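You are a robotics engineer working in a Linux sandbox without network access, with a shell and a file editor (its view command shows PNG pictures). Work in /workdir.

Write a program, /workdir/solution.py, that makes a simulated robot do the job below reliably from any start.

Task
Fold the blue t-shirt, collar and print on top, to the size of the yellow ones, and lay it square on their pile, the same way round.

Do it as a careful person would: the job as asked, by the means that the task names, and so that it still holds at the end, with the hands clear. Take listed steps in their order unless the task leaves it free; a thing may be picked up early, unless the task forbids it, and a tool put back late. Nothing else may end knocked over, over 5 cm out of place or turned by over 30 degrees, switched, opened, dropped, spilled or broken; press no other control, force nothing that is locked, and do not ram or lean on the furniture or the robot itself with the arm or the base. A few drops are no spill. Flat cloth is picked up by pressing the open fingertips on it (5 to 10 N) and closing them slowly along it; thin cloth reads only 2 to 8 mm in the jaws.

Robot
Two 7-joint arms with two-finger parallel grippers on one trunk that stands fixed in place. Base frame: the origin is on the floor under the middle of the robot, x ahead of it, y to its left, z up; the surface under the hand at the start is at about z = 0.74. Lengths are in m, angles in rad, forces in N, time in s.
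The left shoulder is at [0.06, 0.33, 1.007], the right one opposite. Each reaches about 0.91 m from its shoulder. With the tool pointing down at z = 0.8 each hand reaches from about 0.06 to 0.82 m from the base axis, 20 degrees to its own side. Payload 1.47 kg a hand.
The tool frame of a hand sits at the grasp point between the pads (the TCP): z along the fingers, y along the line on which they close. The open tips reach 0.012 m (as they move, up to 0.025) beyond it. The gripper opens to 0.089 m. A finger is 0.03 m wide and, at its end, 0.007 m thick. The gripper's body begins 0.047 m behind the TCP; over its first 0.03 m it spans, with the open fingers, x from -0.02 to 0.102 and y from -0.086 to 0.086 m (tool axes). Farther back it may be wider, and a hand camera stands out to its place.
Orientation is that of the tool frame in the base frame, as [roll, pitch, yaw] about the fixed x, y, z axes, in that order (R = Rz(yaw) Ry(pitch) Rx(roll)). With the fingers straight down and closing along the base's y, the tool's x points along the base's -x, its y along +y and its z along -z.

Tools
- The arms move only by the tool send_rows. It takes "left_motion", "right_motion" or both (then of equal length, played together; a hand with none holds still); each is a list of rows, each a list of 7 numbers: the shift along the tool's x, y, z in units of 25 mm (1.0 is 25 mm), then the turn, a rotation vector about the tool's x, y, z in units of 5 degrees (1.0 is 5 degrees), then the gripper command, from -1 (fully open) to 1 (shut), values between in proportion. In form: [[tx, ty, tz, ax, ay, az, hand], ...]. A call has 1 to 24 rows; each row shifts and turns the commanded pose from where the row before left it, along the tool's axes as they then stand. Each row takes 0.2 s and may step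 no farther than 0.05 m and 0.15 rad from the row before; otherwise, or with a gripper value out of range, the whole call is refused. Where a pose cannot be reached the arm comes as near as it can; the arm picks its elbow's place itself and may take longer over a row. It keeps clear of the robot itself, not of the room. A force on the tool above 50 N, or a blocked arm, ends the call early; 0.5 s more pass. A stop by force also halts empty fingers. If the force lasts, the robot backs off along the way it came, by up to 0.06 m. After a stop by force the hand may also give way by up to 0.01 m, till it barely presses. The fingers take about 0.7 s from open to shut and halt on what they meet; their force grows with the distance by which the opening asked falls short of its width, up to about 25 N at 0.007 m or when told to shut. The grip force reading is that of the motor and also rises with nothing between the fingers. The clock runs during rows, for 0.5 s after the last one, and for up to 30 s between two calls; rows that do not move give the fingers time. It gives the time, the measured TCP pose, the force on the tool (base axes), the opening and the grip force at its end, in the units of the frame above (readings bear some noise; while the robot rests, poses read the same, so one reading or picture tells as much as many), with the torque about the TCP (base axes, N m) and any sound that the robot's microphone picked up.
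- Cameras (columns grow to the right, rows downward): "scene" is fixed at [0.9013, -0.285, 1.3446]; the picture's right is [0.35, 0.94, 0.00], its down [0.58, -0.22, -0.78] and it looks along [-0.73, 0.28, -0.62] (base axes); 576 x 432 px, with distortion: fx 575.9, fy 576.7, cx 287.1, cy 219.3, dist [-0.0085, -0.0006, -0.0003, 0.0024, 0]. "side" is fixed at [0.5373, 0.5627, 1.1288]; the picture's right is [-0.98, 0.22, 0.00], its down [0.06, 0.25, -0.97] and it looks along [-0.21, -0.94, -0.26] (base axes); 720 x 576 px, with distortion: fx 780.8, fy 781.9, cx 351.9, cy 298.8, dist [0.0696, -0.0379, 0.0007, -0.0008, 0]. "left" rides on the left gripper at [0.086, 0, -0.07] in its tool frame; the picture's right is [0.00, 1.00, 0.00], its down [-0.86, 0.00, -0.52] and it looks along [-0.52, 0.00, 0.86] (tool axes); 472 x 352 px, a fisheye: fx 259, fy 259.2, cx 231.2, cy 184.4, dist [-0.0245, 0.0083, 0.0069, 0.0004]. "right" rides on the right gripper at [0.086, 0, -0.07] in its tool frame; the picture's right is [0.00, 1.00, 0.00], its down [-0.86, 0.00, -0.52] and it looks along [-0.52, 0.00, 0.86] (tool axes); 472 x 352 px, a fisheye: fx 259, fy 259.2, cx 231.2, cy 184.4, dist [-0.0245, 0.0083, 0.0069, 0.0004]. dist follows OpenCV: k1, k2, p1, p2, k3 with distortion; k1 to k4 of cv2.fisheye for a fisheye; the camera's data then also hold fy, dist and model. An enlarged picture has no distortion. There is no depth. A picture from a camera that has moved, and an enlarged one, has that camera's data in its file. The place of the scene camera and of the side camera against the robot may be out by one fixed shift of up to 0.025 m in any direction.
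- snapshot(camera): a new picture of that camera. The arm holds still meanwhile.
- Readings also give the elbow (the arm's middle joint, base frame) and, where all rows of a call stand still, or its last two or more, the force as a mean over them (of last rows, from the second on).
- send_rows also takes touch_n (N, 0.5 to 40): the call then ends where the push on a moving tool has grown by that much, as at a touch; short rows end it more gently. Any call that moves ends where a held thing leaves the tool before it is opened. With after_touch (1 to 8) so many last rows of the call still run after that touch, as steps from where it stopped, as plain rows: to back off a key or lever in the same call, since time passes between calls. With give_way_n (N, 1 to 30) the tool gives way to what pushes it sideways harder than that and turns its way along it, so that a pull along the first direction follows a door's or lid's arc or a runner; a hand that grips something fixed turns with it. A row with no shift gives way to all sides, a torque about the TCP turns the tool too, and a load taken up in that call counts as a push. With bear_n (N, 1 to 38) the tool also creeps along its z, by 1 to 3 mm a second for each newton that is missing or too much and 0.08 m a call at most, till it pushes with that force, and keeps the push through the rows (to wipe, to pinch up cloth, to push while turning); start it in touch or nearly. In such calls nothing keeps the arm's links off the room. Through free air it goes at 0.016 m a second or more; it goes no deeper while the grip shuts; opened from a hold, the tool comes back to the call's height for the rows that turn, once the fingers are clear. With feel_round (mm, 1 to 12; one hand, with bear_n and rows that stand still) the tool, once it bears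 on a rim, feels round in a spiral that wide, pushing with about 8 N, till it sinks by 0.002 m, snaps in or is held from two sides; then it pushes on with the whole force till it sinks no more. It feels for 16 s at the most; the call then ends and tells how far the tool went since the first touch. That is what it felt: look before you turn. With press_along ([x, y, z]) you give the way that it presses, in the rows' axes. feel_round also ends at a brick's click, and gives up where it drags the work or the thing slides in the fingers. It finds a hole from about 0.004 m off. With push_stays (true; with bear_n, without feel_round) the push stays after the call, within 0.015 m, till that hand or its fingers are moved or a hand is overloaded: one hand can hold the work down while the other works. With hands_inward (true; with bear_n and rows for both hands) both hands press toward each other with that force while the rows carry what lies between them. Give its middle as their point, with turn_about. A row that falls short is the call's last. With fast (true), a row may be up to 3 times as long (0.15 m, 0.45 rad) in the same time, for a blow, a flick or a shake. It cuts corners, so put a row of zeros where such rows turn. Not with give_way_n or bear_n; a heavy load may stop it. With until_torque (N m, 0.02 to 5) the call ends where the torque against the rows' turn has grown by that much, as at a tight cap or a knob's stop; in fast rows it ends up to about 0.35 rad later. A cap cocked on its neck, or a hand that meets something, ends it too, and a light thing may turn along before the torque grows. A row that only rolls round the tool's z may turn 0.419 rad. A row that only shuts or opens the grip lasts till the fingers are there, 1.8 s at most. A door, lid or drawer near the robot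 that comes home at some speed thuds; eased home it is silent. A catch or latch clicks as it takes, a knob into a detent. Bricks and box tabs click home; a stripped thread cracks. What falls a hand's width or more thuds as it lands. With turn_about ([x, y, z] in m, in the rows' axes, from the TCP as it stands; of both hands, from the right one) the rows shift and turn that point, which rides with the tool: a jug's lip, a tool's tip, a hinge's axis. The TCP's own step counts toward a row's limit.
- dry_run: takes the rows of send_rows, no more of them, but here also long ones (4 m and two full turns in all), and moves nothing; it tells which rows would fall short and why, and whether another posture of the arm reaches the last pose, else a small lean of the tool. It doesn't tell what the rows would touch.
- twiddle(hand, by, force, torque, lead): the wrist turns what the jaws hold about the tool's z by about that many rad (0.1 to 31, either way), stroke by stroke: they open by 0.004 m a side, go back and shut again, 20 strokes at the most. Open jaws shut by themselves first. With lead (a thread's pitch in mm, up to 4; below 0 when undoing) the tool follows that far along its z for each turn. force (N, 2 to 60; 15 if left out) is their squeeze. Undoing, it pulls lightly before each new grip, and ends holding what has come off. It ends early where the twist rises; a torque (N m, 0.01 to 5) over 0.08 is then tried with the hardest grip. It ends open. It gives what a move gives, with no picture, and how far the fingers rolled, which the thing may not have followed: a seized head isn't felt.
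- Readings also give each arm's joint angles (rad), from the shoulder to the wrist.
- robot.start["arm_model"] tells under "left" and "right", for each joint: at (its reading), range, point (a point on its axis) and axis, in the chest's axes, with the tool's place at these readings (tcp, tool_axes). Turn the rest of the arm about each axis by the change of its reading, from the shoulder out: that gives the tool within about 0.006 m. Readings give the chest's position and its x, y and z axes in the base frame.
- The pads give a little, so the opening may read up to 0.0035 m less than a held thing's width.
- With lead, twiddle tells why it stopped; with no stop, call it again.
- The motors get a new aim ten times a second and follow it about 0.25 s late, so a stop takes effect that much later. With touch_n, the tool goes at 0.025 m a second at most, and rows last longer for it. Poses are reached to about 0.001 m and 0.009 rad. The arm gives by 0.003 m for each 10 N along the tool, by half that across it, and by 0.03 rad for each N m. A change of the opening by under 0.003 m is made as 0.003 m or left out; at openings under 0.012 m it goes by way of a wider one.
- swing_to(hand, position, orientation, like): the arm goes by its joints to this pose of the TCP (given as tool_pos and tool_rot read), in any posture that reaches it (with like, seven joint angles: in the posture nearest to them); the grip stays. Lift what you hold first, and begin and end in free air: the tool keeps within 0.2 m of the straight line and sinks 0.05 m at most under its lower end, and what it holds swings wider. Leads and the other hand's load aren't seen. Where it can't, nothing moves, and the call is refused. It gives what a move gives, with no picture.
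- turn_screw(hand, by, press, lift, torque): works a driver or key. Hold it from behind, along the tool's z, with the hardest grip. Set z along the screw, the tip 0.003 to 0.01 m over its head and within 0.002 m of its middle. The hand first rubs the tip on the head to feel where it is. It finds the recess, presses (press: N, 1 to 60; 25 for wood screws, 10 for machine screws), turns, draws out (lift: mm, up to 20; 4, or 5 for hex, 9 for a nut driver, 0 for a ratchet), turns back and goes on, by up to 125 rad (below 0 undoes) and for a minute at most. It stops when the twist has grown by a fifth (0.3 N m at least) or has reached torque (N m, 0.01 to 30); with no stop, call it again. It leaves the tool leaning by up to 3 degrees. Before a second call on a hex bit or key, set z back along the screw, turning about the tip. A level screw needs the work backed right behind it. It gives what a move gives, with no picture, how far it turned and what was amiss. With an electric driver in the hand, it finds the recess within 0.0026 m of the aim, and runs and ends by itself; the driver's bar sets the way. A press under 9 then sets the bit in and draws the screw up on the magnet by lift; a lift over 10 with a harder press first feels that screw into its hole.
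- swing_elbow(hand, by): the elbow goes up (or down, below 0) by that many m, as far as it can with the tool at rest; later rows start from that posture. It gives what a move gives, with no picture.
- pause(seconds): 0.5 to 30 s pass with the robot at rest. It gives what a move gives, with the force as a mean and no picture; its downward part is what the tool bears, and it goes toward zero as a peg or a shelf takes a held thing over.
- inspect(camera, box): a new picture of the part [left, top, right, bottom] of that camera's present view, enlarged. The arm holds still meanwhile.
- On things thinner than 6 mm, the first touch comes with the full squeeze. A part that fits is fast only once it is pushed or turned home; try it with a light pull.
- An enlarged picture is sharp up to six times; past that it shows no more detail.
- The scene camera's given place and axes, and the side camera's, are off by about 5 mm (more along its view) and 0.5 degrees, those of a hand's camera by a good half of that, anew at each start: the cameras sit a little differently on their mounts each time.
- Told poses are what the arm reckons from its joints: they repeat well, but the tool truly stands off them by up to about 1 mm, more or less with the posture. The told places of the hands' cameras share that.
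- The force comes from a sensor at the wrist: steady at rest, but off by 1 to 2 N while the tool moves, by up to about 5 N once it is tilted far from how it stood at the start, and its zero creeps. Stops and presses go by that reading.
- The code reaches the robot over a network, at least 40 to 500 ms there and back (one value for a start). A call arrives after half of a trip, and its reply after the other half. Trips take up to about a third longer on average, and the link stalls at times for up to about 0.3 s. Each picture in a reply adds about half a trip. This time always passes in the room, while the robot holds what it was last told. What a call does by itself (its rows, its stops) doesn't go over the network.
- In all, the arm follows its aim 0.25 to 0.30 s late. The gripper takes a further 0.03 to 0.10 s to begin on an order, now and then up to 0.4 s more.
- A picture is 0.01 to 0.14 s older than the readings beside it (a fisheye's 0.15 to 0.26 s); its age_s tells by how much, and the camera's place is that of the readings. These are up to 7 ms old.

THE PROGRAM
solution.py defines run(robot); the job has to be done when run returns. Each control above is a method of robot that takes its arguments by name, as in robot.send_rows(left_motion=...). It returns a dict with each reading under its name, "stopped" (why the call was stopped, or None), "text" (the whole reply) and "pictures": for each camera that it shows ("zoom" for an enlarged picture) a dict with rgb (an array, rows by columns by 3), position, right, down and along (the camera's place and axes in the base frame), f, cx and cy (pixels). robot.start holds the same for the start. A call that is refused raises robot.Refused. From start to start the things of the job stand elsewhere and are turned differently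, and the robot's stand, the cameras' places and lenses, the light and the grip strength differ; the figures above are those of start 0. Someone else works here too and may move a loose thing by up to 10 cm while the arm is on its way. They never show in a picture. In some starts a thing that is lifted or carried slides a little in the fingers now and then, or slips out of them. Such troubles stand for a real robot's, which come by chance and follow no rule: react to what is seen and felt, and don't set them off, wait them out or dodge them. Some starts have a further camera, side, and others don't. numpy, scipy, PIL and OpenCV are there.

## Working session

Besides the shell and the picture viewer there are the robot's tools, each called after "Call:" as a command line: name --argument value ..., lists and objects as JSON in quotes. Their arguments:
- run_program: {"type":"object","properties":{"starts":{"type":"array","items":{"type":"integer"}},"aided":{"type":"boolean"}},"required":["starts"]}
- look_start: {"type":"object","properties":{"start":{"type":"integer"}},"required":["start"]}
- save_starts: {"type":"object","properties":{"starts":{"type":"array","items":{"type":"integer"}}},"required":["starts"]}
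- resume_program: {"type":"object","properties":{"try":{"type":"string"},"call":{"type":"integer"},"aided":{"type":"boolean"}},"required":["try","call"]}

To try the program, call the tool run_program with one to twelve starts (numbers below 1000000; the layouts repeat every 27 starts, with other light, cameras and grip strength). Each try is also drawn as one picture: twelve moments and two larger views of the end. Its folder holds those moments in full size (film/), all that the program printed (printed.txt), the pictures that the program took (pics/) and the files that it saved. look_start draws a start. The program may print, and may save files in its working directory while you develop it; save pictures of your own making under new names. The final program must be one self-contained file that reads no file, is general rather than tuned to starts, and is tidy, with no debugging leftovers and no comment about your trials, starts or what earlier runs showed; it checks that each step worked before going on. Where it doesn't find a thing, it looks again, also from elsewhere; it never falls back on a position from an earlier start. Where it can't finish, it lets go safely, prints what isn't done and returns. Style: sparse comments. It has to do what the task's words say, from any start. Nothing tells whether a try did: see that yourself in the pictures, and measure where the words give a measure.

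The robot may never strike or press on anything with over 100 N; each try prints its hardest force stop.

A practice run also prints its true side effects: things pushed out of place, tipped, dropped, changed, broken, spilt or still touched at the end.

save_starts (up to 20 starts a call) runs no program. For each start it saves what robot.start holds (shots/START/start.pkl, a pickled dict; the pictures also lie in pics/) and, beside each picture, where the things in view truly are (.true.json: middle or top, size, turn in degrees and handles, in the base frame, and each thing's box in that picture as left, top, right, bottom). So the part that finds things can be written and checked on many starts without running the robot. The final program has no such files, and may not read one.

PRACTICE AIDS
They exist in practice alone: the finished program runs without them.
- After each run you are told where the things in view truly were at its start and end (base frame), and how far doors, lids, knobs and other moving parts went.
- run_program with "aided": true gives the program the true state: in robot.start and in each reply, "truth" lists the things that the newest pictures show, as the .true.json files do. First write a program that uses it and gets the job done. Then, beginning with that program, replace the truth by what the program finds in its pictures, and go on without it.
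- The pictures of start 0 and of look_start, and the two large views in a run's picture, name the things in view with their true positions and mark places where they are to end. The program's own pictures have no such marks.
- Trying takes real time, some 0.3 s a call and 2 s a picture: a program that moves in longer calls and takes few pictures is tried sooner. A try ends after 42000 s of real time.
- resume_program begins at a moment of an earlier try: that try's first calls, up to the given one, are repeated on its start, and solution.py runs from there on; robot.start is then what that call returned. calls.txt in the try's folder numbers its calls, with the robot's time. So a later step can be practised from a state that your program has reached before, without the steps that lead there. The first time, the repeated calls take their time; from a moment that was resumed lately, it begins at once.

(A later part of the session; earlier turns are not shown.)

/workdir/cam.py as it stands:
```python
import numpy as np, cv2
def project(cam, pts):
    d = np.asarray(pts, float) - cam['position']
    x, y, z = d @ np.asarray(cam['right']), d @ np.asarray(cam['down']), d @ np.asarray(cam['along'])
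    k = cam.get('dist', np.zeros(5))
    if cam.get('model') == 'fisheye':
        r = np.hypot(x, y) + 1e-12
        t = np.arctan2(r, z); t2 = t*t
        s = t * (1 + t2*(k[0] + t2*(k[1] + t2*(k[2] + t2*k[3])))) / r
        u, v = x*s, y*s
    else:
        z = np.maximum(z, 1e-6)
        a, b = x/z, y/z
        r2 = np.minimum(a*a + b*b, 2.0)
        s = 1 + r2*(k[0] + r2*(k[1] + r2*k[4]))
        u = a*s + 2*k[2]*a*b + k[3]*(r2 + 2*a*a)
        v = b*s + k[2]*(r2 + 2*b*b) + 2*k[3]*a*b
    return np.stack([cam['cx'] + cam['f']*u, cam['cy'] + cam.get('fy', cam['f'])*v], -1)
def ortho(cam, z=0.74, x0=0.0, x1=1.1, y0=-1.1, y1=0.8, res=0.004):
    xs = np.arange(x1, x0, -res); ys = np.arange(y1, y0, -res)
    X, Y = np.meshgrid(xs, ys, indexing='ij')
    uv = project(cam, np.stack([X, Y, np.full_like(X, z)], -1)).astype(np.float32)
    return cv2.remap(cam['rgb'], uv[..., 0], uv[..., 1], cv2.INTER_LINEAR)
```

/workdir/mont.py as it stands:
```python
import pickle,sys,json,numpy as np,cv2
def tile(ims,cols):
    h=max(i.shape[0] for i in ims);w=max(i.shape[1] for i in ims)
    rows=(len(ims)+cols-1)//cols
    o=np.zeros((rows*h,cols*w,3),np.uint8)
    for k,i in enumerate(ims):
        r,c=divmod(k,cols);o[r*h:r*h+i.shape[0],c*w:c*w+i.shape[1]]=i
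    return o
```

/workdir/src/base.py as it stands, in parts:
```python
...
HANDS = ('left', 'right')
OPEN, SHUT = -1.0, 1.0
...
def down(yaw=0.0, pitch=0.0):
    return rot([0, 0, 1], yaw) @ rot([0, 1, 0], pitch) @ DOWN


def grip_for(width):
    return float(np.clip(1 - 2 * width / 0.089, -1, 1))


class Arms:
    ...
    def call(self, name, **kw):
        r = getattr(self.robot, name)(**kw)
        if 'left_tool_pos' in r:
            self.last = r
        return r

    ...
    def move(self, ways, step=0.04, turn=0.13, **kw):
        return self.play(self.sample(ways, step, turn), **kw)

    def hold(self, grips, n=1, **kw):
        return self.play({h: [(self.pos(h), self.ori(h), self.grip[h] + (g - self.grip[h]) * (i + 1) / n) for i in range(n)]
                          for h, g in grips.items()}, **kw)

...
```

View /workdir/v/a.png

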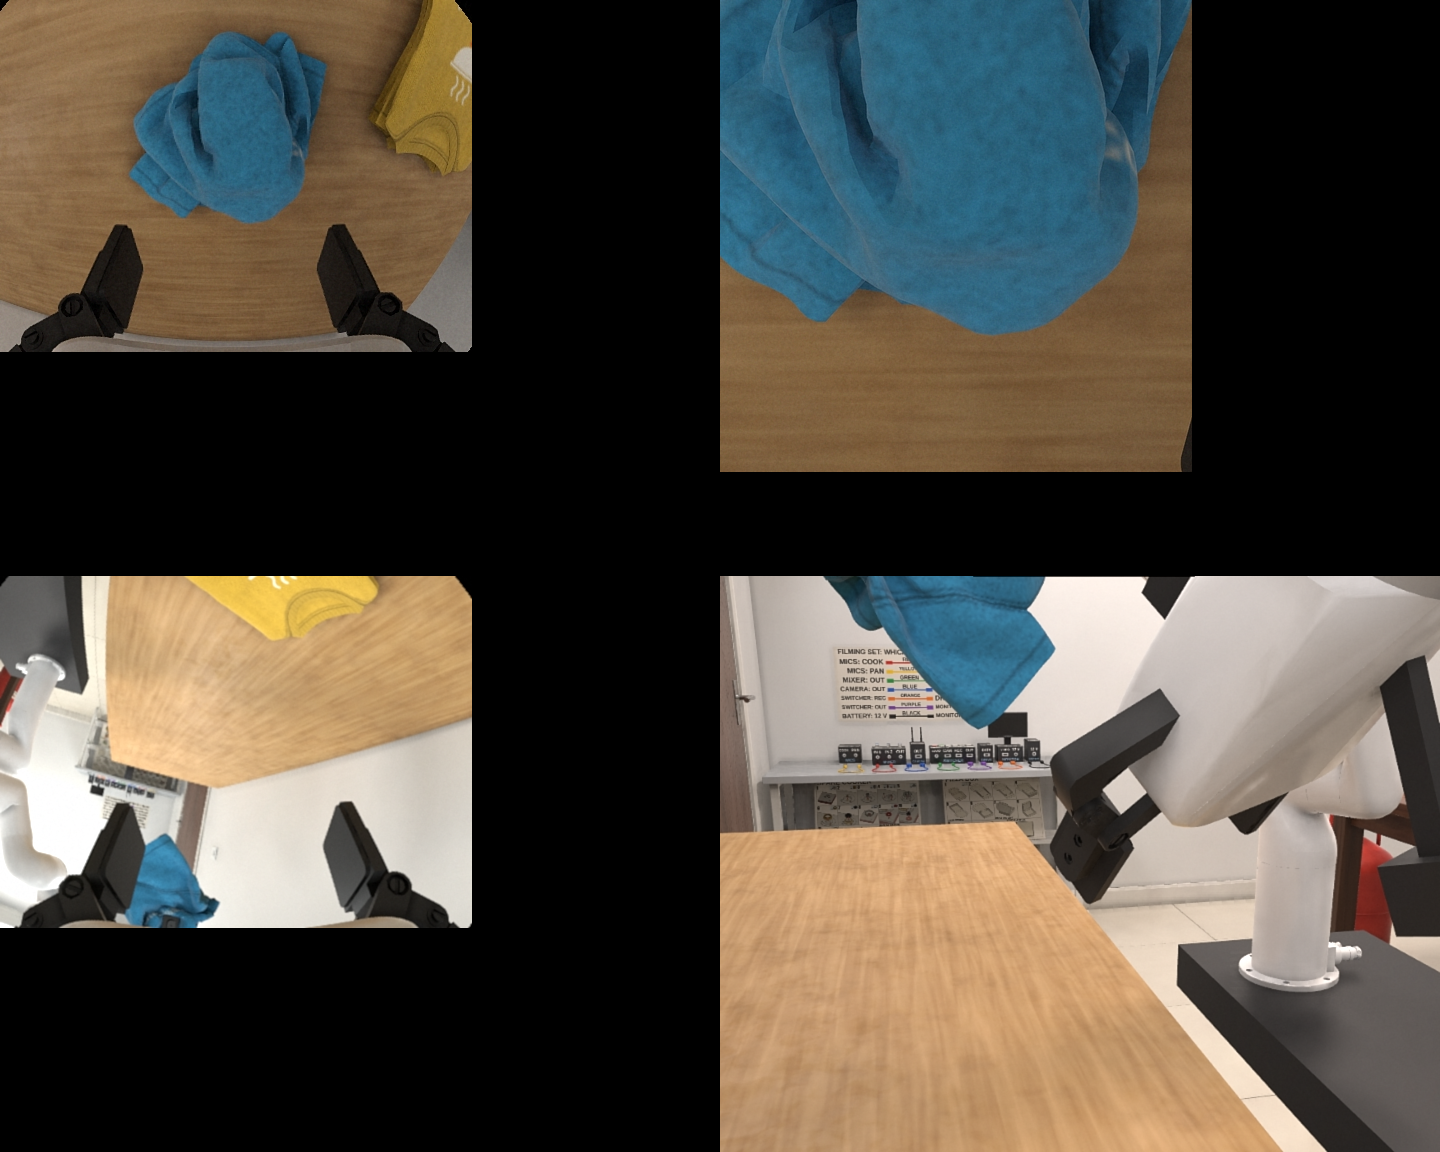

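```bash
cd /workdir; cat > src/dev.py <<'E'
import time
_T = [time.time()]
def shirt(r):
    t = [t for t in r.get('truth') or [] if 'blue' in t['name']]
    return t[0] if t else None
def log(r, tag=''):
    _T.append(time.time())
    f = lambda k: ' '.join('%.3f' % v for v in np.atleast_1d(r[k]))
    if 'left_tool_pos' in r:
        extra = [l for l in r['text'].split('\n') if not l.startswith(('clock', 'left_', 'right_', 'chest', 'left joints', 'right joints'))]
        print('%-8s t=%.1f real=%.0f L %s w%.4f F%s | R %s w%.4f F%s %s' % (tag, r['clock'], _T[-1] - _T[-2], f('left_tool_pos'), r['left_width'], r['left_contact_force'], f('right_tool_pos'), r['right_width'], r['right_contact_force'], extra or ''))
    else:
        s = shirt(r)
        print('%-8s real=%.0f' % (tag, _T[-1] - _T[-2]), s and (s['own_corners'], s['neck'], s['lies_open']))
    return r
E
cat > src/e2.py <<'E'
def run(robot):
    a = Arms(robot)
    tr = shirt(robot.start)
    c = np.array(tr['centre'])
    oc = np.array(tr['own_corners'])[2:]
    oc = oc[np.argsort(-oc[:, 1])]
    P = {}
    for h, p in zip(HANDS, oc):
        d = c - p; d[2] = 0; d /= np.linalg.norm(d)
        P[h] = p + 0.012 * d
    v = P['left'] - P['right']
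    yaw = np.arctan2(v[1], v[0]) - np.pi / 2
    print(P, yaw)
    Y = {'left': min(yaw, 0.5), 'right': min(yaw, 0.3)}
    g = grip_for(0.04)
    at = lambda h, z: np.array([*P[h][:2], z])
    log(a.move({h: [(at(h, 0.92), down(Y[h]), g), (at(h, 0.78),)] for h in HANDS}), 'above')
    for h in HANDS: log(a.call('snapshot', camera=h), 'snap')
    log(a.move({h: [(at(h, 0.764),)] for h in HANDS}, step=0.008), 'press')
    log(a.move({h: [(at(h, 0.763), None, SHUT)] for h in HANDS}, step=0.0003), 'shut')
    yc = -0.14
    S = {'left': 1, 'right': -1}
    log(a.move({h: [(at(h, 0.85),), (np.array([0.48, yc + S[h] * 0.17, 1.05]), down()), (np.array([0.48, yc + S[h] * 0.20, 1.22]),)] for h in HANDS}), 'lift')
    for cam in ('left', 'right', 'scene', 'side'): log(a.call('snapshot', camera=cam), 'snap')
    for w in (0.22, 0.24, 0.25, 0.26, 0.27, 0.28, 0.29):
        r = log(a.move({h: [(np.array([0.48, yc + S[h] * w, 1.2]),)] for h in HANDS}), 'spread')
        if r['right_contact_force'][1] - r['left_contact_force'][1] > 4: break
    w -= 0.005
    for cam in ('left', 'right', 'scene', 'side'): log(a.call('snapshot', camera=cam), 'snap')
    log(a.move({h: [(np.array([0.33, yc + S[h] * w, 1.2]),), (np.array([0.36, yc + S[h] * w, 1.12]),), (np.array([0.55, yc + S[h] * w, 0.86]),), (np.array([0.66, yc + S[h] * w, 0.78]),)] for h in HANDS}), 'lay')
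    log(a.hold({h: g for h in HANDS}), 'open')
    log(a.move({h: [(np.array([0.6, yc + S[h] * (w + 0.02), 0.9]),), (np.array([0.4, yc + S[h] * 0.15, 1.12]), None, OPEN)] for h in HANDS}), 'up')
    for cam in ('left', 'right', 'scene', 'side'): log(a.call('snapshot', camera=cam), 'snap')
    log(a.call('pause', seconds=2), 'pause')
    log(a.call('pause', seconds=2), 'pause')
E
cat src/base.py src/dev.py src/e2.py > solution.py
```

```text
(no output)
```

Call:
run_program --starts '[2,5,8]' --aided true

```text
start 2: the program ran to its end; ended at 84 s after 25 calls; force stops 0; side effects: none; picture: runs/004_start2/film.png
truly, at the start (base frame, m): blue t-shirt middle [0.501, 0.045, 0.772], its own corners (two of the hem, then the upper outer ends) [[0.422, 0.044, 0.741], [0.495, 0.049, 0.741], [0.546, -0.056, 0.741], [0.45, 0.125, 0.741]], the middle of its top edge [0.584, 0.019, 0.745], 21% lying open; folded yellow t-shirt middle [0.508, 0.323, 0.771], turned -104.0 degrees; folded yellow t-shirt middle [0.517, 0.323, 0.75], turned -106.0 degrees
truly, at the end (base frame, m): blue t-shirt middle [0.601, -0.162, 0.749], its own corners (two of the hem, then the upper outer ends) [[0.442, 0.026, 0.742], [0.433, -0.278, 0.753], [0.652, -0.373, 0.742], [0.723, 0.015, 0.741]], the middle of its top edge [0.588, -0.16, 0.742], 62% lying open
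2, -4.9, -0.4] | R 0.484 -0.335 1.214 w0.0035 F[-0.4, 4.8, -0.5] 
snap     real=3 ([[0.447, -0.002, 0.917], [0.521, -0.234, 0.955], [0.486, -0.335, 1.187], [0.471, 0.074, 1.116]], [0.487, -0.124, 1.091], 0.22)
snap     real=3 ([[0.446, -0.003, 0.917], [0.513, -0.255, 0.952], [0.486, -0.335, 1.187], [0.472, 0.074, 1.116]], [0.486, -0.124, 1.091], 0.21)
snap     real=3 ([[0.449, -0.002, 0.917], [0.518, -0.247, 0.953], [0.486, -0.335, 1.187], [0.472, 0.075, 1.116]], [0.486, -0.124, 1.091], 0.22)
snap     real=3 ([[0.445, -0.002, 0.917], [0.517, -0.242, 0.953], [0.486, -0.335, 1.187], [0.471, 0.076, 1.117]], [0.487, -0.124, 1.091], 0.21)
spread   t=65.8 real=11 L 0.478 0.072 1.200 w0.0044 F[0.3, -17.2, -0.4] | R 0.480 -0.351 1.200 w0.0044 F[-0.3, 16.9, -0.1] 
snap     real=3 ([[0.45, 0.007, 0.927], [0.484, -0.26, 0.954], [0.482, -0.351, 1.173], [0.474, 0.09, 1.114]], [0.467, -0.119, 1.109], 0.21)
snap     real=4 ([[0.445, 0.007, 0.927], [0.483, -0.269, 0.954], [0.482, -0.352, 1.173], [0.475, 0.089, 1.113]], [0.468, -0.119, 1.109], 0.21)
snap     real=3 ([[0.446, 0.006, 0.927], [0.483, -0.266, 0.954], [0.482, -0.352, 1.173], [0.475, 0.088, 1.113]], [0.467, -0.119, 1.109], 0.21)
snap     real=4 ([[0.45, 0.007, 0.927], [0.483, -0.264, 0.954], [0.482, -0.352, 1.173], [0.475, 0.088, 1.113]], [0.467, -0.119, 1.109], 0.21)
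lay      t=71.6 real=59 L 0.662 0.075 0.786 w0.0044 F[0.0, -21.9, 0.4] | R 0.659 -0.359 0.780 w0.0048 F[0.4, 21.9, 0.7] 
open     t=73.6 real=19 L 0.666 0.097 0.781 w0.0405 F[0.2, 0.1, 0.2] | R 0.659 -0.360 0.779 w0.0405 F[-0.1, -0.3, 0.4] 
up       t=77.5 real=9 L 0.400 0.009 1.120 w0.0889 F[0.4, -0.1, 0.1] | R 0.402 -0.294 1.117 w0.0889 F[0.0, -0.2, 0.1] 
snap     real=1 ([[0.442, 0.026, 0.742], [0.433, -0.278, 0.753], [0.652, -0.373, 0.742], [0.723, 0.015, 0.741]], [0.588, -0.16, 0.742], 0.62)
snap     real=1 ([[0.442, 0.026, 0.742], [0.433, -0.278, 0.753], [0.652, -0.373, 0.742], [0.723, 0.015, 0.741]], [0.588, -0.16, 0.742], 0.62)
snap     real=1 ([[0.442, 0.026, 0.742], [0.433, -0.278, 0.753], [0.652, -0.373, 0.742], [0.723, 0.015, 0.741]], [0.588, -0.16, 0.742], 0.62)
snap     real=1 ([[0.442, 0.026, 0.742], [0.433, -0.278, 0.753], [0.652, -0.373, 0.742], [0.723, 0.015, 0.741]], [0.588, -0.16, 0.742], 0.62)
pause    t=81.2 real=1 L 0.400 0.009 1.119 w0.0889 F[0.2, 0.0, 0.1] | R 0.402 -0.294 1.117 w0.0889 F[-0.2, -0.1, 0.1] 
pause    t=83.8 real=1 L 0.400 0.009 1.119 w0.0889 F[0.3, -0.2, 0.1] | R 0.402 -0.294 1.117 w0.0889 F[0.0, -0.2, 0.0]

start 5: the program ran to its end; ended at 49 s after 25 calls; force stops 0; side effects: none; picture: runs/004_start5/film.png
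truly, at the start (base frame, m): blue t-shirt middle [0.529, -0.01, 0.772], its own corners (two of the hem, then the upper outer ends) [[0.45, -0.004, 0.741], [0.523, -0.005, 0.741], [0.565, -0.115, 0.741], [0.486, 0.074, 0.741]], the middle of its top edge [0.609, -0.044, 0.745], 20% lying open; folded yellow t-shirt middle [0.476, 0.31, 0.771], turned -88.0 degrees; folded yellow t-shirt middle [0.487, 0.315, 0.75], turned -90.0 degrees
truly, at the end (base frame, m): blue t-shirt middle [0.609, -0.216, 0.75], its own corners (two of the hem, then the upper outer ends) [[0.507, 0.01, 0.742], [0.431, -0.265, 0.742], [0.666, -0.375, 0.748], [0.797, -0.156, 0.741]], the middle of its top edge [0.585, -0.206, 0.742], 57% lying open
0.1, -6.2, -0.2] | R 0.484 -0.333 1.212 w0.0036 F[0.5, 6.5, -0.3] 
snap     real=5 ([[0.455, -0.004, 0.917], [0.524, -0.219, 0.965], [0.484, -0.334, 1.185], [0.477, 0.076, 1.114]], [0.484, -0.12, 1.094], 0.2)
snap     real=6 ([[0.448, -0.004, 0.917], [0.522, -0.217, 0.964], [0.484, -0.334, 1.185], [0.479, 0.076, 1.113]], [0.486, -0.12, 1.094], 0.22)
snap     real=6 ([[0.454, -0.004, 0.917], [0.521, -0.213, 0.965], [0.484, -0.334, 1.185], [0.479, 0.075, 1.113]], [0.485, -0.12, 1.094], 0.21)
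snap     real=6 ([[0.451, -0.004, 0.917], [0.522, -0.217, 0.964], [0.484, -0.334, 1.185], [0.478, 0.075, 1.113]], [0.485, -0.12, 1.094], 0.21)
spread   t=28.8 real=14 L 0.477 0.072 1.200 w0.0040 F[0.1, -19.1, -0.2] | R 0.479 -0.351 1.201 w0.0060 F[0.2, 19.2, -0.5] 
snap     real=5 ([[0.449, -0.001, 0.926], [0.507, -0.239, 0.971], [0.48, -0.352, 1.173], [0.479, 0.094, 1.109]], [0.468, -0.117, 1.111], 0.22)
snap     real=6 ([[0.456, -0.001, 0.926], [0.502, -0.245, 0.97], [0.48, -0.352, 1.173], [0.478, 0.095, 1.11]], [0.468, -0.117, 1.111], 0.22)
snap     real=6 ([[0.451, -0.001, 0.926], [0.505, -0.245, 0.97], [0.48, -0.352, 1.173], [0.477, 0.096, 1.111]], [0.468, -0.117, 1.111], 0.22)
snap     real=6 ([[0.452, -0.001, 0.926], [0.504, -0.243, 0.97], [0.48, -0.352, 1.173], [0.477, 0.096, 1.111]], [0.468, -0.117, 1.111], 0.22)
lay      t=35.8 real=58 L 0.661 0.077 0.785 w0.0044 F[-0.7, -23.8, 0.2] | R 0.659 -0.359 0.781 w0.0064 F[0.8, 23.2, 0.5] 
open     t=37.9 real=21 L 0.665 0.099 0.780 w0.0400 F[-0.2, -0.1, 0.3] | R 0.659 -0.360 0.780 w0.0404 F[0.1, 0.1, 0.0] 
up       t=41.1 real=9 L 0.401 0.009 1.120 w0.0888 F[-0.8, -0.2, -0.4] | R 0.402 -0.292 1.115 w0.0884 F[-0.1, 0.5, -0.1] 
snap     real=1 ([[0.507, 0.01, 0.742], [0.431, -0.265, 0.742], [0.666, -0.375, 0.748], [0.797, -0.156, 0.741]], [0.585, -0.206, 0.742], 0.57)
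snap     real=1 ([[0.507, 0.01, 0.742], [0.431, -0.265, 0.742], [0.666, -0.375, 0.748], [0.797, -0.156, 0.741]], [0.585, -0.206, 0.742], 0.57)
snap     real=1 ([[0.507, 0.01, 0.742], [0.431, -0.265, 0.742], [0.666, -0.375, 0.748], [0.797, -0.156, 0.741]], [0.585, -0.206, 0.742], 0.57)
snap     real=1 ([[0.507, 0.01, 0.742], [0.431, -0.265, 0.742], [0.666, -0.375, 0.748], [0.797, -0.156, 0.741]], [0.585, -0.206, 0.742], 0.57)
pause    t=46.1 real=1 L 0.401 0.009 1.121 w0.0888 F[0.1, -0.2, 0.0] | R 0.402 -0.293 1.115 w0.0884 F[0.2, 0.2, 0.0] 
pause    t=49.0 real=1 L 0.401 0.009 1.121 w0.0888 F[0.0, 0.1, 0.1] | R 0.402 -0.293 1.115 w0.0884 F[0.2, 0.2, 0.0]

start 8: the program ran to its end; ended at 45 s after 24 calls; force stops 0; side effects: none; picture: runs/004_start8/film.png
truly, at the start (base frame, m): blue t-shirt middle [0.483, -0.006, 0.772], its own corners (two of the hem, then the upper outer ends) [[0.405, -0.016, 0.741], [0.476, -0.003, 0.741], [0.539, -0.102, 0.741], [0.424, 0.067, 0.741]], the middle of its top edge [0.568, -0.024, 0.745], 20% lying open; folded yellow t-shirt middle [0.496, 0.293, 0.771], turned -72.0 degrees; folded yellow t-shirt middle [0.505, 0.304, 0.75], turned -74.0 degrees
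truly, at the end (base frame, m): blue t-shirt middle [0.607, -0.094, 0.748], its own corners (two of the hem, then the upper outer ends) [[0.405, 0.011, 0.742], [0.463, -0.288, 0.743], [0.695, -0.292, 0.741], [0.633, 0.087, 0.752]], the middle of its top edge [0.623, -0.091, 0.742], 64% lying open; folded yellow t-shirt middle [0.496, 0.293, 0.771], turned -72.0 degrees
0.066, 1.153]], [0.493, -0.12, 1.113], 0.23)
snap     real=8 ([[0.444, 0.002, 0.93], [0.501, -0.261, 0.968], [0.486, -0.335, 1.189], [0.468, 0.066, 1.153]], [0.492, -0.12, 1.113], 0.24)
snap     real=8 ([[0.443, 0.002, 0.93], [0.501, -0.261, 0.968], [0.486, -0.335, 1.189], [0.468, 0.066, 1.153]], [0.492, -0.12, 1.113], 0.24)
spread   t=21.9 real=16 L 0.478 0.073 1.199 w0.0041 F[-0.3, -17.2, -0.2] | R 0.480 -0.352 1.200 w0.0041 F[0.4, 17.2, -0.3] 
snap     real=6 ([[0.444, 0.0, 0.928], [0.484, -0.276, 0.964], [0.485, -0.351, 1.172], [0.469, 0.082, 1.139]], [0.487, -0.124, 1.112], 0.23)
snap     real=10 ([[0.446, 0.001, 0.928], [0.48, -0.279, 0.963], [0.485, -0.351, 1.172], [0.469, 0.083, 1.139]], [0.486, -0.124, 1.112], 0.22)
snap     real=9 ([[0.446, 0.001, 0.928], [0.478, -0.279, 0.963], [0.485, -0.351, 1.172], [0.469, 0.083, 1.139]], [0.486, -0.124, 1.112], 0.22)
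snap     real=10 ([[0.445, 0.001, 0.928], [0.478, -0.28, 0.963], [0.485, -0.351, 1.172], [0.469, 0.083, 1.139]], [0.486, -0.124, 1.112], 0.22)
lay      t=29.4 real=75 L 0.660 0.076 0.783 w0.0041 F[-0.7, -20.6, 0.3] | R 0.659 -0.358 0.780 w0.0049 F[0.6, 20.0, 0.3] 
open     t=32.8 real=34 L 0.657 0.058 0.788 w0.0397 F[-0.1, -0.2, 0.1] | R 0.659 -0.346 0.779 w0.0403 F[-0.3, 0.1, 0.0] ['left hand out of reach, approached as far as the arm can: row 1 (row 1: joint 7 at its end (1 is at the shoulder); short by 0.0 m and 0.087 rad)', "right hand out of reach, approached as far as the arm can: row 1 (row 1: the arm can't take that pose from this posture; short by 0.0 m and 0.07 rad)"]
up       t=36.6 real=7 L 0.405 0.049 1.112 w0.0887 F[-0.1, -0.1, 0.0] | R 0.399 -0.320 1.119 w0.0884 F[-0.2, 0.5, 0.4] 
snap     real=1 ([[0.405, 0.011, 0.742], [0.463, -0.288, 0.743], [0.695, -0.292, 0.741], [0.633, 0.087, 0.752]], [0.623, -0.091, 0.742], 0.64)
snap     real=1 ([[0.405, 0.011, 0.742], [0.463, -0.288, 0.743], [0.695, -0.292, 0.741], [0.633, 0.087, 0.752]], [0.623, -0.091, 0.742], 0.64)
snap     real=1 ([[0.405, 0.011, 0.742], [0.463, -0.288, 0.743], [0.695, -0.292, 0.741], [0.633, 0.087, 0.752]], [0.623, -0.091, 0.742], 0.64)
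snap     real=1 ([[0.405, 0.011, 0.742], [0.463, -0.288, 0.743], [0.695, -0.292, 0.741], [0.633, 0.087, 0.752]], [0.623, -0.091, 0.742], 0.64)
pause    t=42.1 real=2 L 0.406 0.049 1.112 w0.0887 F[-0.1, -0.2, -0.1] | R 0.399 -0.321 1.119 w0.0884 F[-0.1, 0.1, -0.3] 
pause    t=45.2 real=1 L 0.406 0.049 1.112 w0.0887 F[-0.1, -0.2, -0.1] | R 0.399 -0.321 1.119 w0.0884 F[0.0, 0.2, -0.3]
```

```bash
cd /workdir; ls runs
```

```text
003_start0
004_start2
004_start5
004_start8
```

```bash
cd /workdir; for s in 2 5 8; do grep -v "^snap" runs/004_start$s/printed.txt | cut -c1-330; grep -o "real=[0-9]*" runs/004_start$s/printed.txt | cut -d= -f2 | paste -sd+ | python3 -c "print(eval(input()))"; done; ls runs/004_start5/pics | grep png | tr '\n' ' '; ls -la --time-style=full-iso runs/
```

```text
{'left': array([0.45645069, 0.11488127, 0.741     ]), 'right': array([ 0.54111627, -0.04503874,  0.741     ])} 0.4869092223421001
above    t=3.5 real=16 L 0.456 0.115 0.780 w0.0405 F[-0.1, 0.0, 0.8] | R 0.541 -0.044 0.780 w0.0400 F[-0.1, -0.1, -0.1] 
press    t=5.9 real=26 L 0.460 0.111 0.770 w0.0407 F[0.3, -2.7, 9.7] | R 0.542 -0.043 0.768 w0.0405 F[-1.2, -0.7, 5.6] 
shut     t=59.8 real=707 L 0.459 0.114 0.771 w0.0040 F[-3.8, 0.8, 36.9] | R 0.544 -0.043 0.768 w0.0040 F[0.2, 2.8, 17.4] 
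lift     t=63.9 real=47 L 0.479 0.049 1.198 w0.0040 F[0.2, -4.9, -0.4] | R 0.484 -0.335 1.214 w0.0035 F[-0.4, 4.8, -0.5] 
spread   t=65.8 real=11 L 0.478 0.072 1.200 w0.0044 F[0.3, -17.2, -0.4] | R 0.480 -0.351 1.200 w0.0044 F[-0.3, 16.9, -0.1] 
lay      t=71.6 real=59 L 0.662 0.075 0.786 w0.0044 F[0.0, -21.9, 0.4] | R 0.659 -0.359 0.780 w0.0048 F[0.4, 21.9, 0.7] 
open     t=73.6 real=19 L 0.666 0.097 0.781 w0.0405 F[0.2, 0.1, 0.2] | R 0.659 -0.360 0.779 w0.0405 F[-0.1, -0.3, 0.4] 
up       t=77.5 real=9 L 0.400 0.009 1.120 w0.0889 F[0.4, -0.1, 0.1] | R 0.402 -0.294 1.117 w0.0889 F[0.0, -0.2, 0.1] 
pause    t=81.2 real=1 L 0.400 0.009 1.119 w0.0889 F[0.2, 0.0, 0.1] | R 0.402 -0.294 1.117 w0.0889 F[-0.2, -0.1, 0.1] 
pause    t=83.8 real=1 L 0.400 0.009 1.119 w0.0889 F[0.3, -0.2, 0.1] | R 0.402 -0.294 1.117 w0.0889 F[0.0, -0.2, 0.0] 
931
{'left': array([0.49146805, 0.06331822, 0.741     ]), 'right': array([ 0.56110811, -0.10364865,  0.741     ])} 0.39515097433182667
above    t=2.9 real=8 L 0.491 0.063 0.780 w0.0400 F[-0.5, 0.1, 1.0] | R 0.561 -0.103 0.780 w0.0396 F[-0.1, 0.2, 0.3] 
press    t=5.4 real=20 L 0.493 0.060 0.771 w0.0416 F[-0.8, -2.2, 9.1] | R 0.563 -0.104 0.768 w0.0400 F[-1.4, -0.6, 6.3] 
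shut     t=21.5 real=222 L 0.495 0.061 0.770 w0.0040 F[2.2, -4.7, 28.2] | R 0.564 -0.101 0.768 w0.0040 F[-0.6, 3.6, 18.0] 
lift     t=25.7 real=52 L 0.483 0.053 1.200 w0.0036 F[0.1, -6.2, -0.2] | R 0.484 -0.333 1.212 w0.0036 F[0.5, 6.5, -0.3] 
spread   t=28.8 real=14 L 0.477 0.072 1.200 w0.0040 F[0.1, -19.1, -0.2] | R 0.479 -0.351 1.201 w0.0060 F[0.2, 19.2, -0.5] 
lay      t=35.8 real=58 L 0.661 0.077 0.785 w0.0044 F[-0.7, -23.8, 0.2] | R 0.659 -0.359 0.781 w0.0064 F[0.8, 23.2, 0.5] 
open     t=37.9 real=21 L 0.665 0.099 0.780 w0.0400 F[-0.2, -0.1, 0.3] | R 0.659 -0.360 0.780 w0.0404 F[0.1, 0.1, 0.0] 
up       t=41.1 real=9 L 0.401 0.009 1.120 w0.0888 F[-0.8, -0.2, -0.4] | R 0.402 -0.292 1.115 w0.0884 F[-0.1, 0.5, -0.1] 
pause    t=46.1 real=1 L 0.401 0.009 1.121 w0.0888 F[0.1, -0.2, 0.0] | R 0.402 -0.293 1.115 w0.0884 F[0.2, 0.2, 0.0] 
pause    t=49.0 real=1 L 0.401 0.009 1.121 w0.0888 F[0.0, 0.1, 0.1] | R 0.402 -0.293 1.115 w0.0884 F[0.2, 0.2, 0.0] 
467
{'left': array([0.43154302, 0.05766711, 0.741     ]), 'right': array([ 0.53295355, -0.09163465,  0.741     ])} 0.5966512687473053
above    t=3.0 real=7 L 0.431 0.058 0.780 w0.0403 F[-0.2, -0.1, 0.4] | R 0.534 -0.092 0.780 w0.0403 F[0.2, 0.3, -0.4] 
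press    t=6.4 real=27 L 0.433 0.055 0.769 w0.0380 F[0.0, -1.0, 8.3] | R 0.533 -0.091 0.767 w0.0403 F[-0.8, -0.5, 5.4] 
shut     t=13.7 real=111 L 0.435 0.054 0.769 w0.0041 F[0.5, -2.7, 17.4] | R 0.534 -0.089 0.768 w0.0032 F[-0.4, 1.2, 11.4] 
lift     t=18.1 real=52 L 0.478 0.055 1.212 w0.0041 F[-0.1, -6.4, 0.3] | R 0.482 -0.335 1.216 w0.0035 F[-0.2, 6.7, -0.5] 
spread   t=21.9 real=16 L 0.478 0.073 1.199 w0.0041 F[-0.3, -17.2, -0.2] | R 0.480 -0.352 1.200 w0.0041 F[0.4, 17.2, -0.3] 
lay      t=29.4 real=75 L 0.660 0.076 0.783 w0.0041 F[-0.7, -20.6, 0.3] | R 0.659 -0.358 0.780 w0.0049 F[0.6, 20.0, 0.3] 
open     t=32.8 real=34 L 0.657 0.058 0.788 w0.0397 F[-0.1, -0.2, 0.1] | R 0.659 -0.346 0.779 w0.0403 F[-0.3, 0.1, 0.0] ['left hand out of reach, approached as far as the arm can: row 1 (row 1: joint 7 at its end (1 is at the shoulder); short by 0.0 m and 0.087 rad)', "right hand out of reach, approached as far as the arm can: r
up       t=36.6 real=7 L 0.405 0.049 1.112 w0.0887 F[-0.1, -0.1, 0.0] | R 0.399 -0.320 1.119 w0.0884 F[-0.2, 0.5, 0.4] 
pause    t=42.1 real=2 L 0.406 0.049 1.112 w0.0887 F[-0.1, -0.2, -0.1] | R 0.399 -0.321 1.119 w0.0884 F[-0.1, 0.1, -0.3] 
pause    t=45.2 real=1 L 0.406 0.049 1.112 w0.0887 F[-0.1, -0.2, -0.1] | R 0.399 -0.321 1.119 w0.0884 F[0.0, 0.2, -0.3] 
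412
000_left.png 000_right.png 000_scene.png 000_side.png 002_left.png 003_right.png 011_left.png 012_right.png 013_scene.png 014_side.png 016_left.png 017_right.png 018_scene.png 019_side.png 025_left.png 026_right.png 027_scene.png 028_side.png total 24
drwxr-xr-x 6 agent agent 4096 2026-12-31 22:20:01.650833231 +0000 .
drwxr-xr-x 8 agent agent 4096 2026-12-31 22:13:11.766815943 +0000 ..
drwxr-xr-x 4 agent agent 4096 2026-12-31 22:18:15.010828733 +0000 003_start0
drwxr-xr-x 4 agent agent 4096 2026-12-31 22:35:39.194872775 +0000 004_start2
drwxr-xr-x 4 agent agent 4096 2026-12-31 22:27:55.970853237 +0000 004_start5
drwxr-xr-x 4 agent agent 4096 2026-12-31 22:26:59.298850847 +0000 004_start8
```

View /workdir/runs/004_start8/film.png

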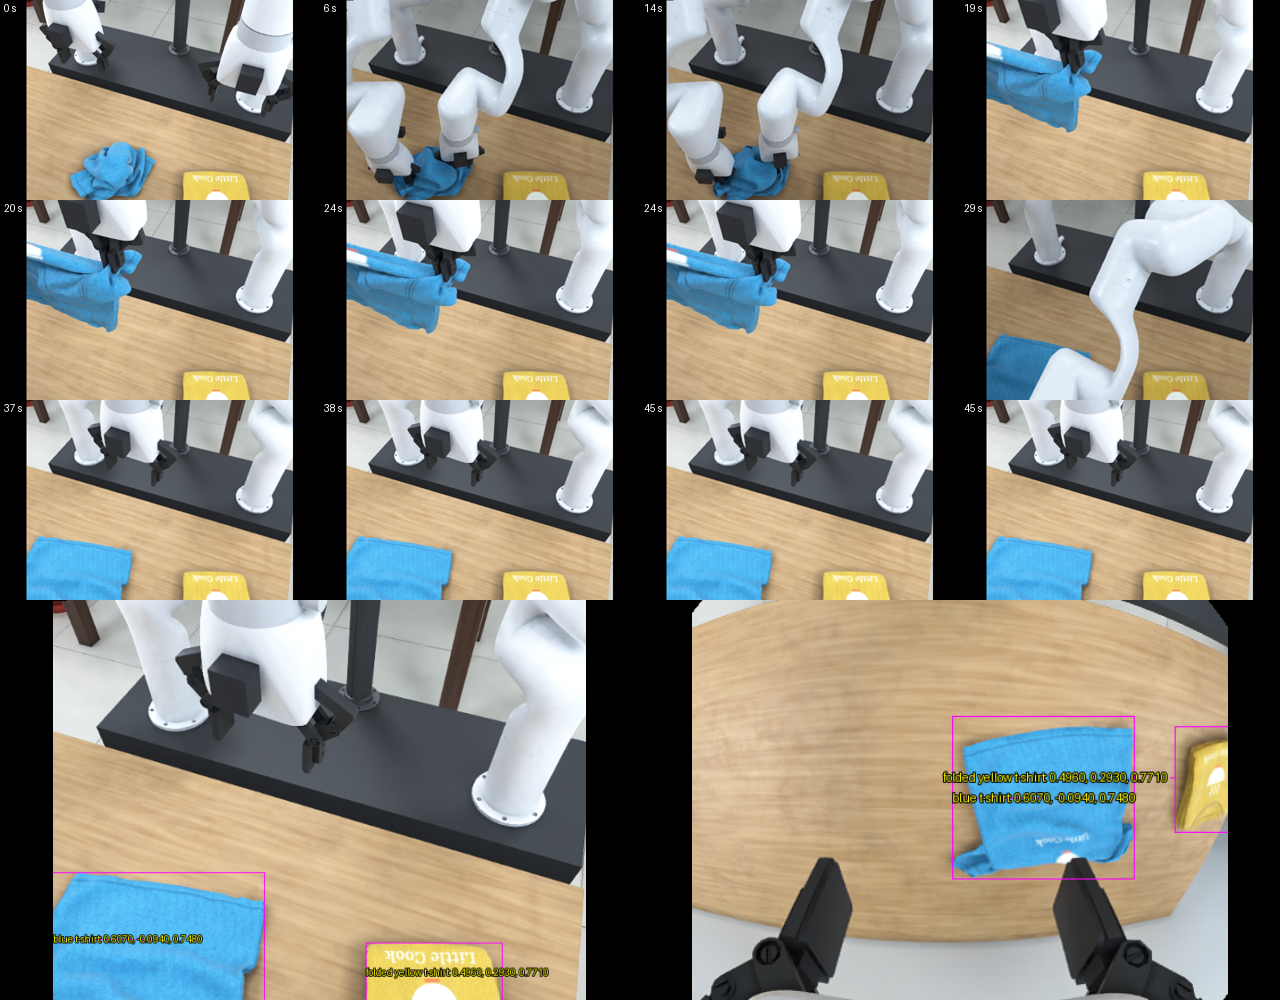

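```bash
cd /workdir; cat >> mont.py <<'E'
import glob,os
from cam import *
def load(path):
    c=json.load(open(path[:-4]+'.json'))
    for k in ('position','right','down','along','dist'):
        if k in c: c[k]=np.array(c[k],float)
    c['rgb']=cv2.imread(path)[:,:,::-1].copy()
    return c
def pics(run,cam='*'):
    return sorted(glob.glob(f'runs/{run}/pics/*_{cam}.png'))
def label(im,t):
    im=np.ascontiguousarray(im); cv2.putText(im,str(t),(5,20),0,0.6,(0,0,255),2); return im
E
python3 - <<'E'
from mont import *
ims=[]
for s in (2,5,8):
    r=f'004_start{s}'
    for p in [pics(r,'left')[1],pics(r,'right')[1],pics(r,'left')[3],pics(r,'side')[2]]:
        ims.append(label(cv2.resize(cv2.imread(p),(400,300)),s))
    ims.append(ortho(load(pics(r,'right')[-1]),x0=0.3,x1=0.9,y0=-0.5,y1=0.3,res=0.002)[:,:,::-1])
cv2.imwrite('v/a.png',tile(ims,5))
E
```

```text
(no output)
```

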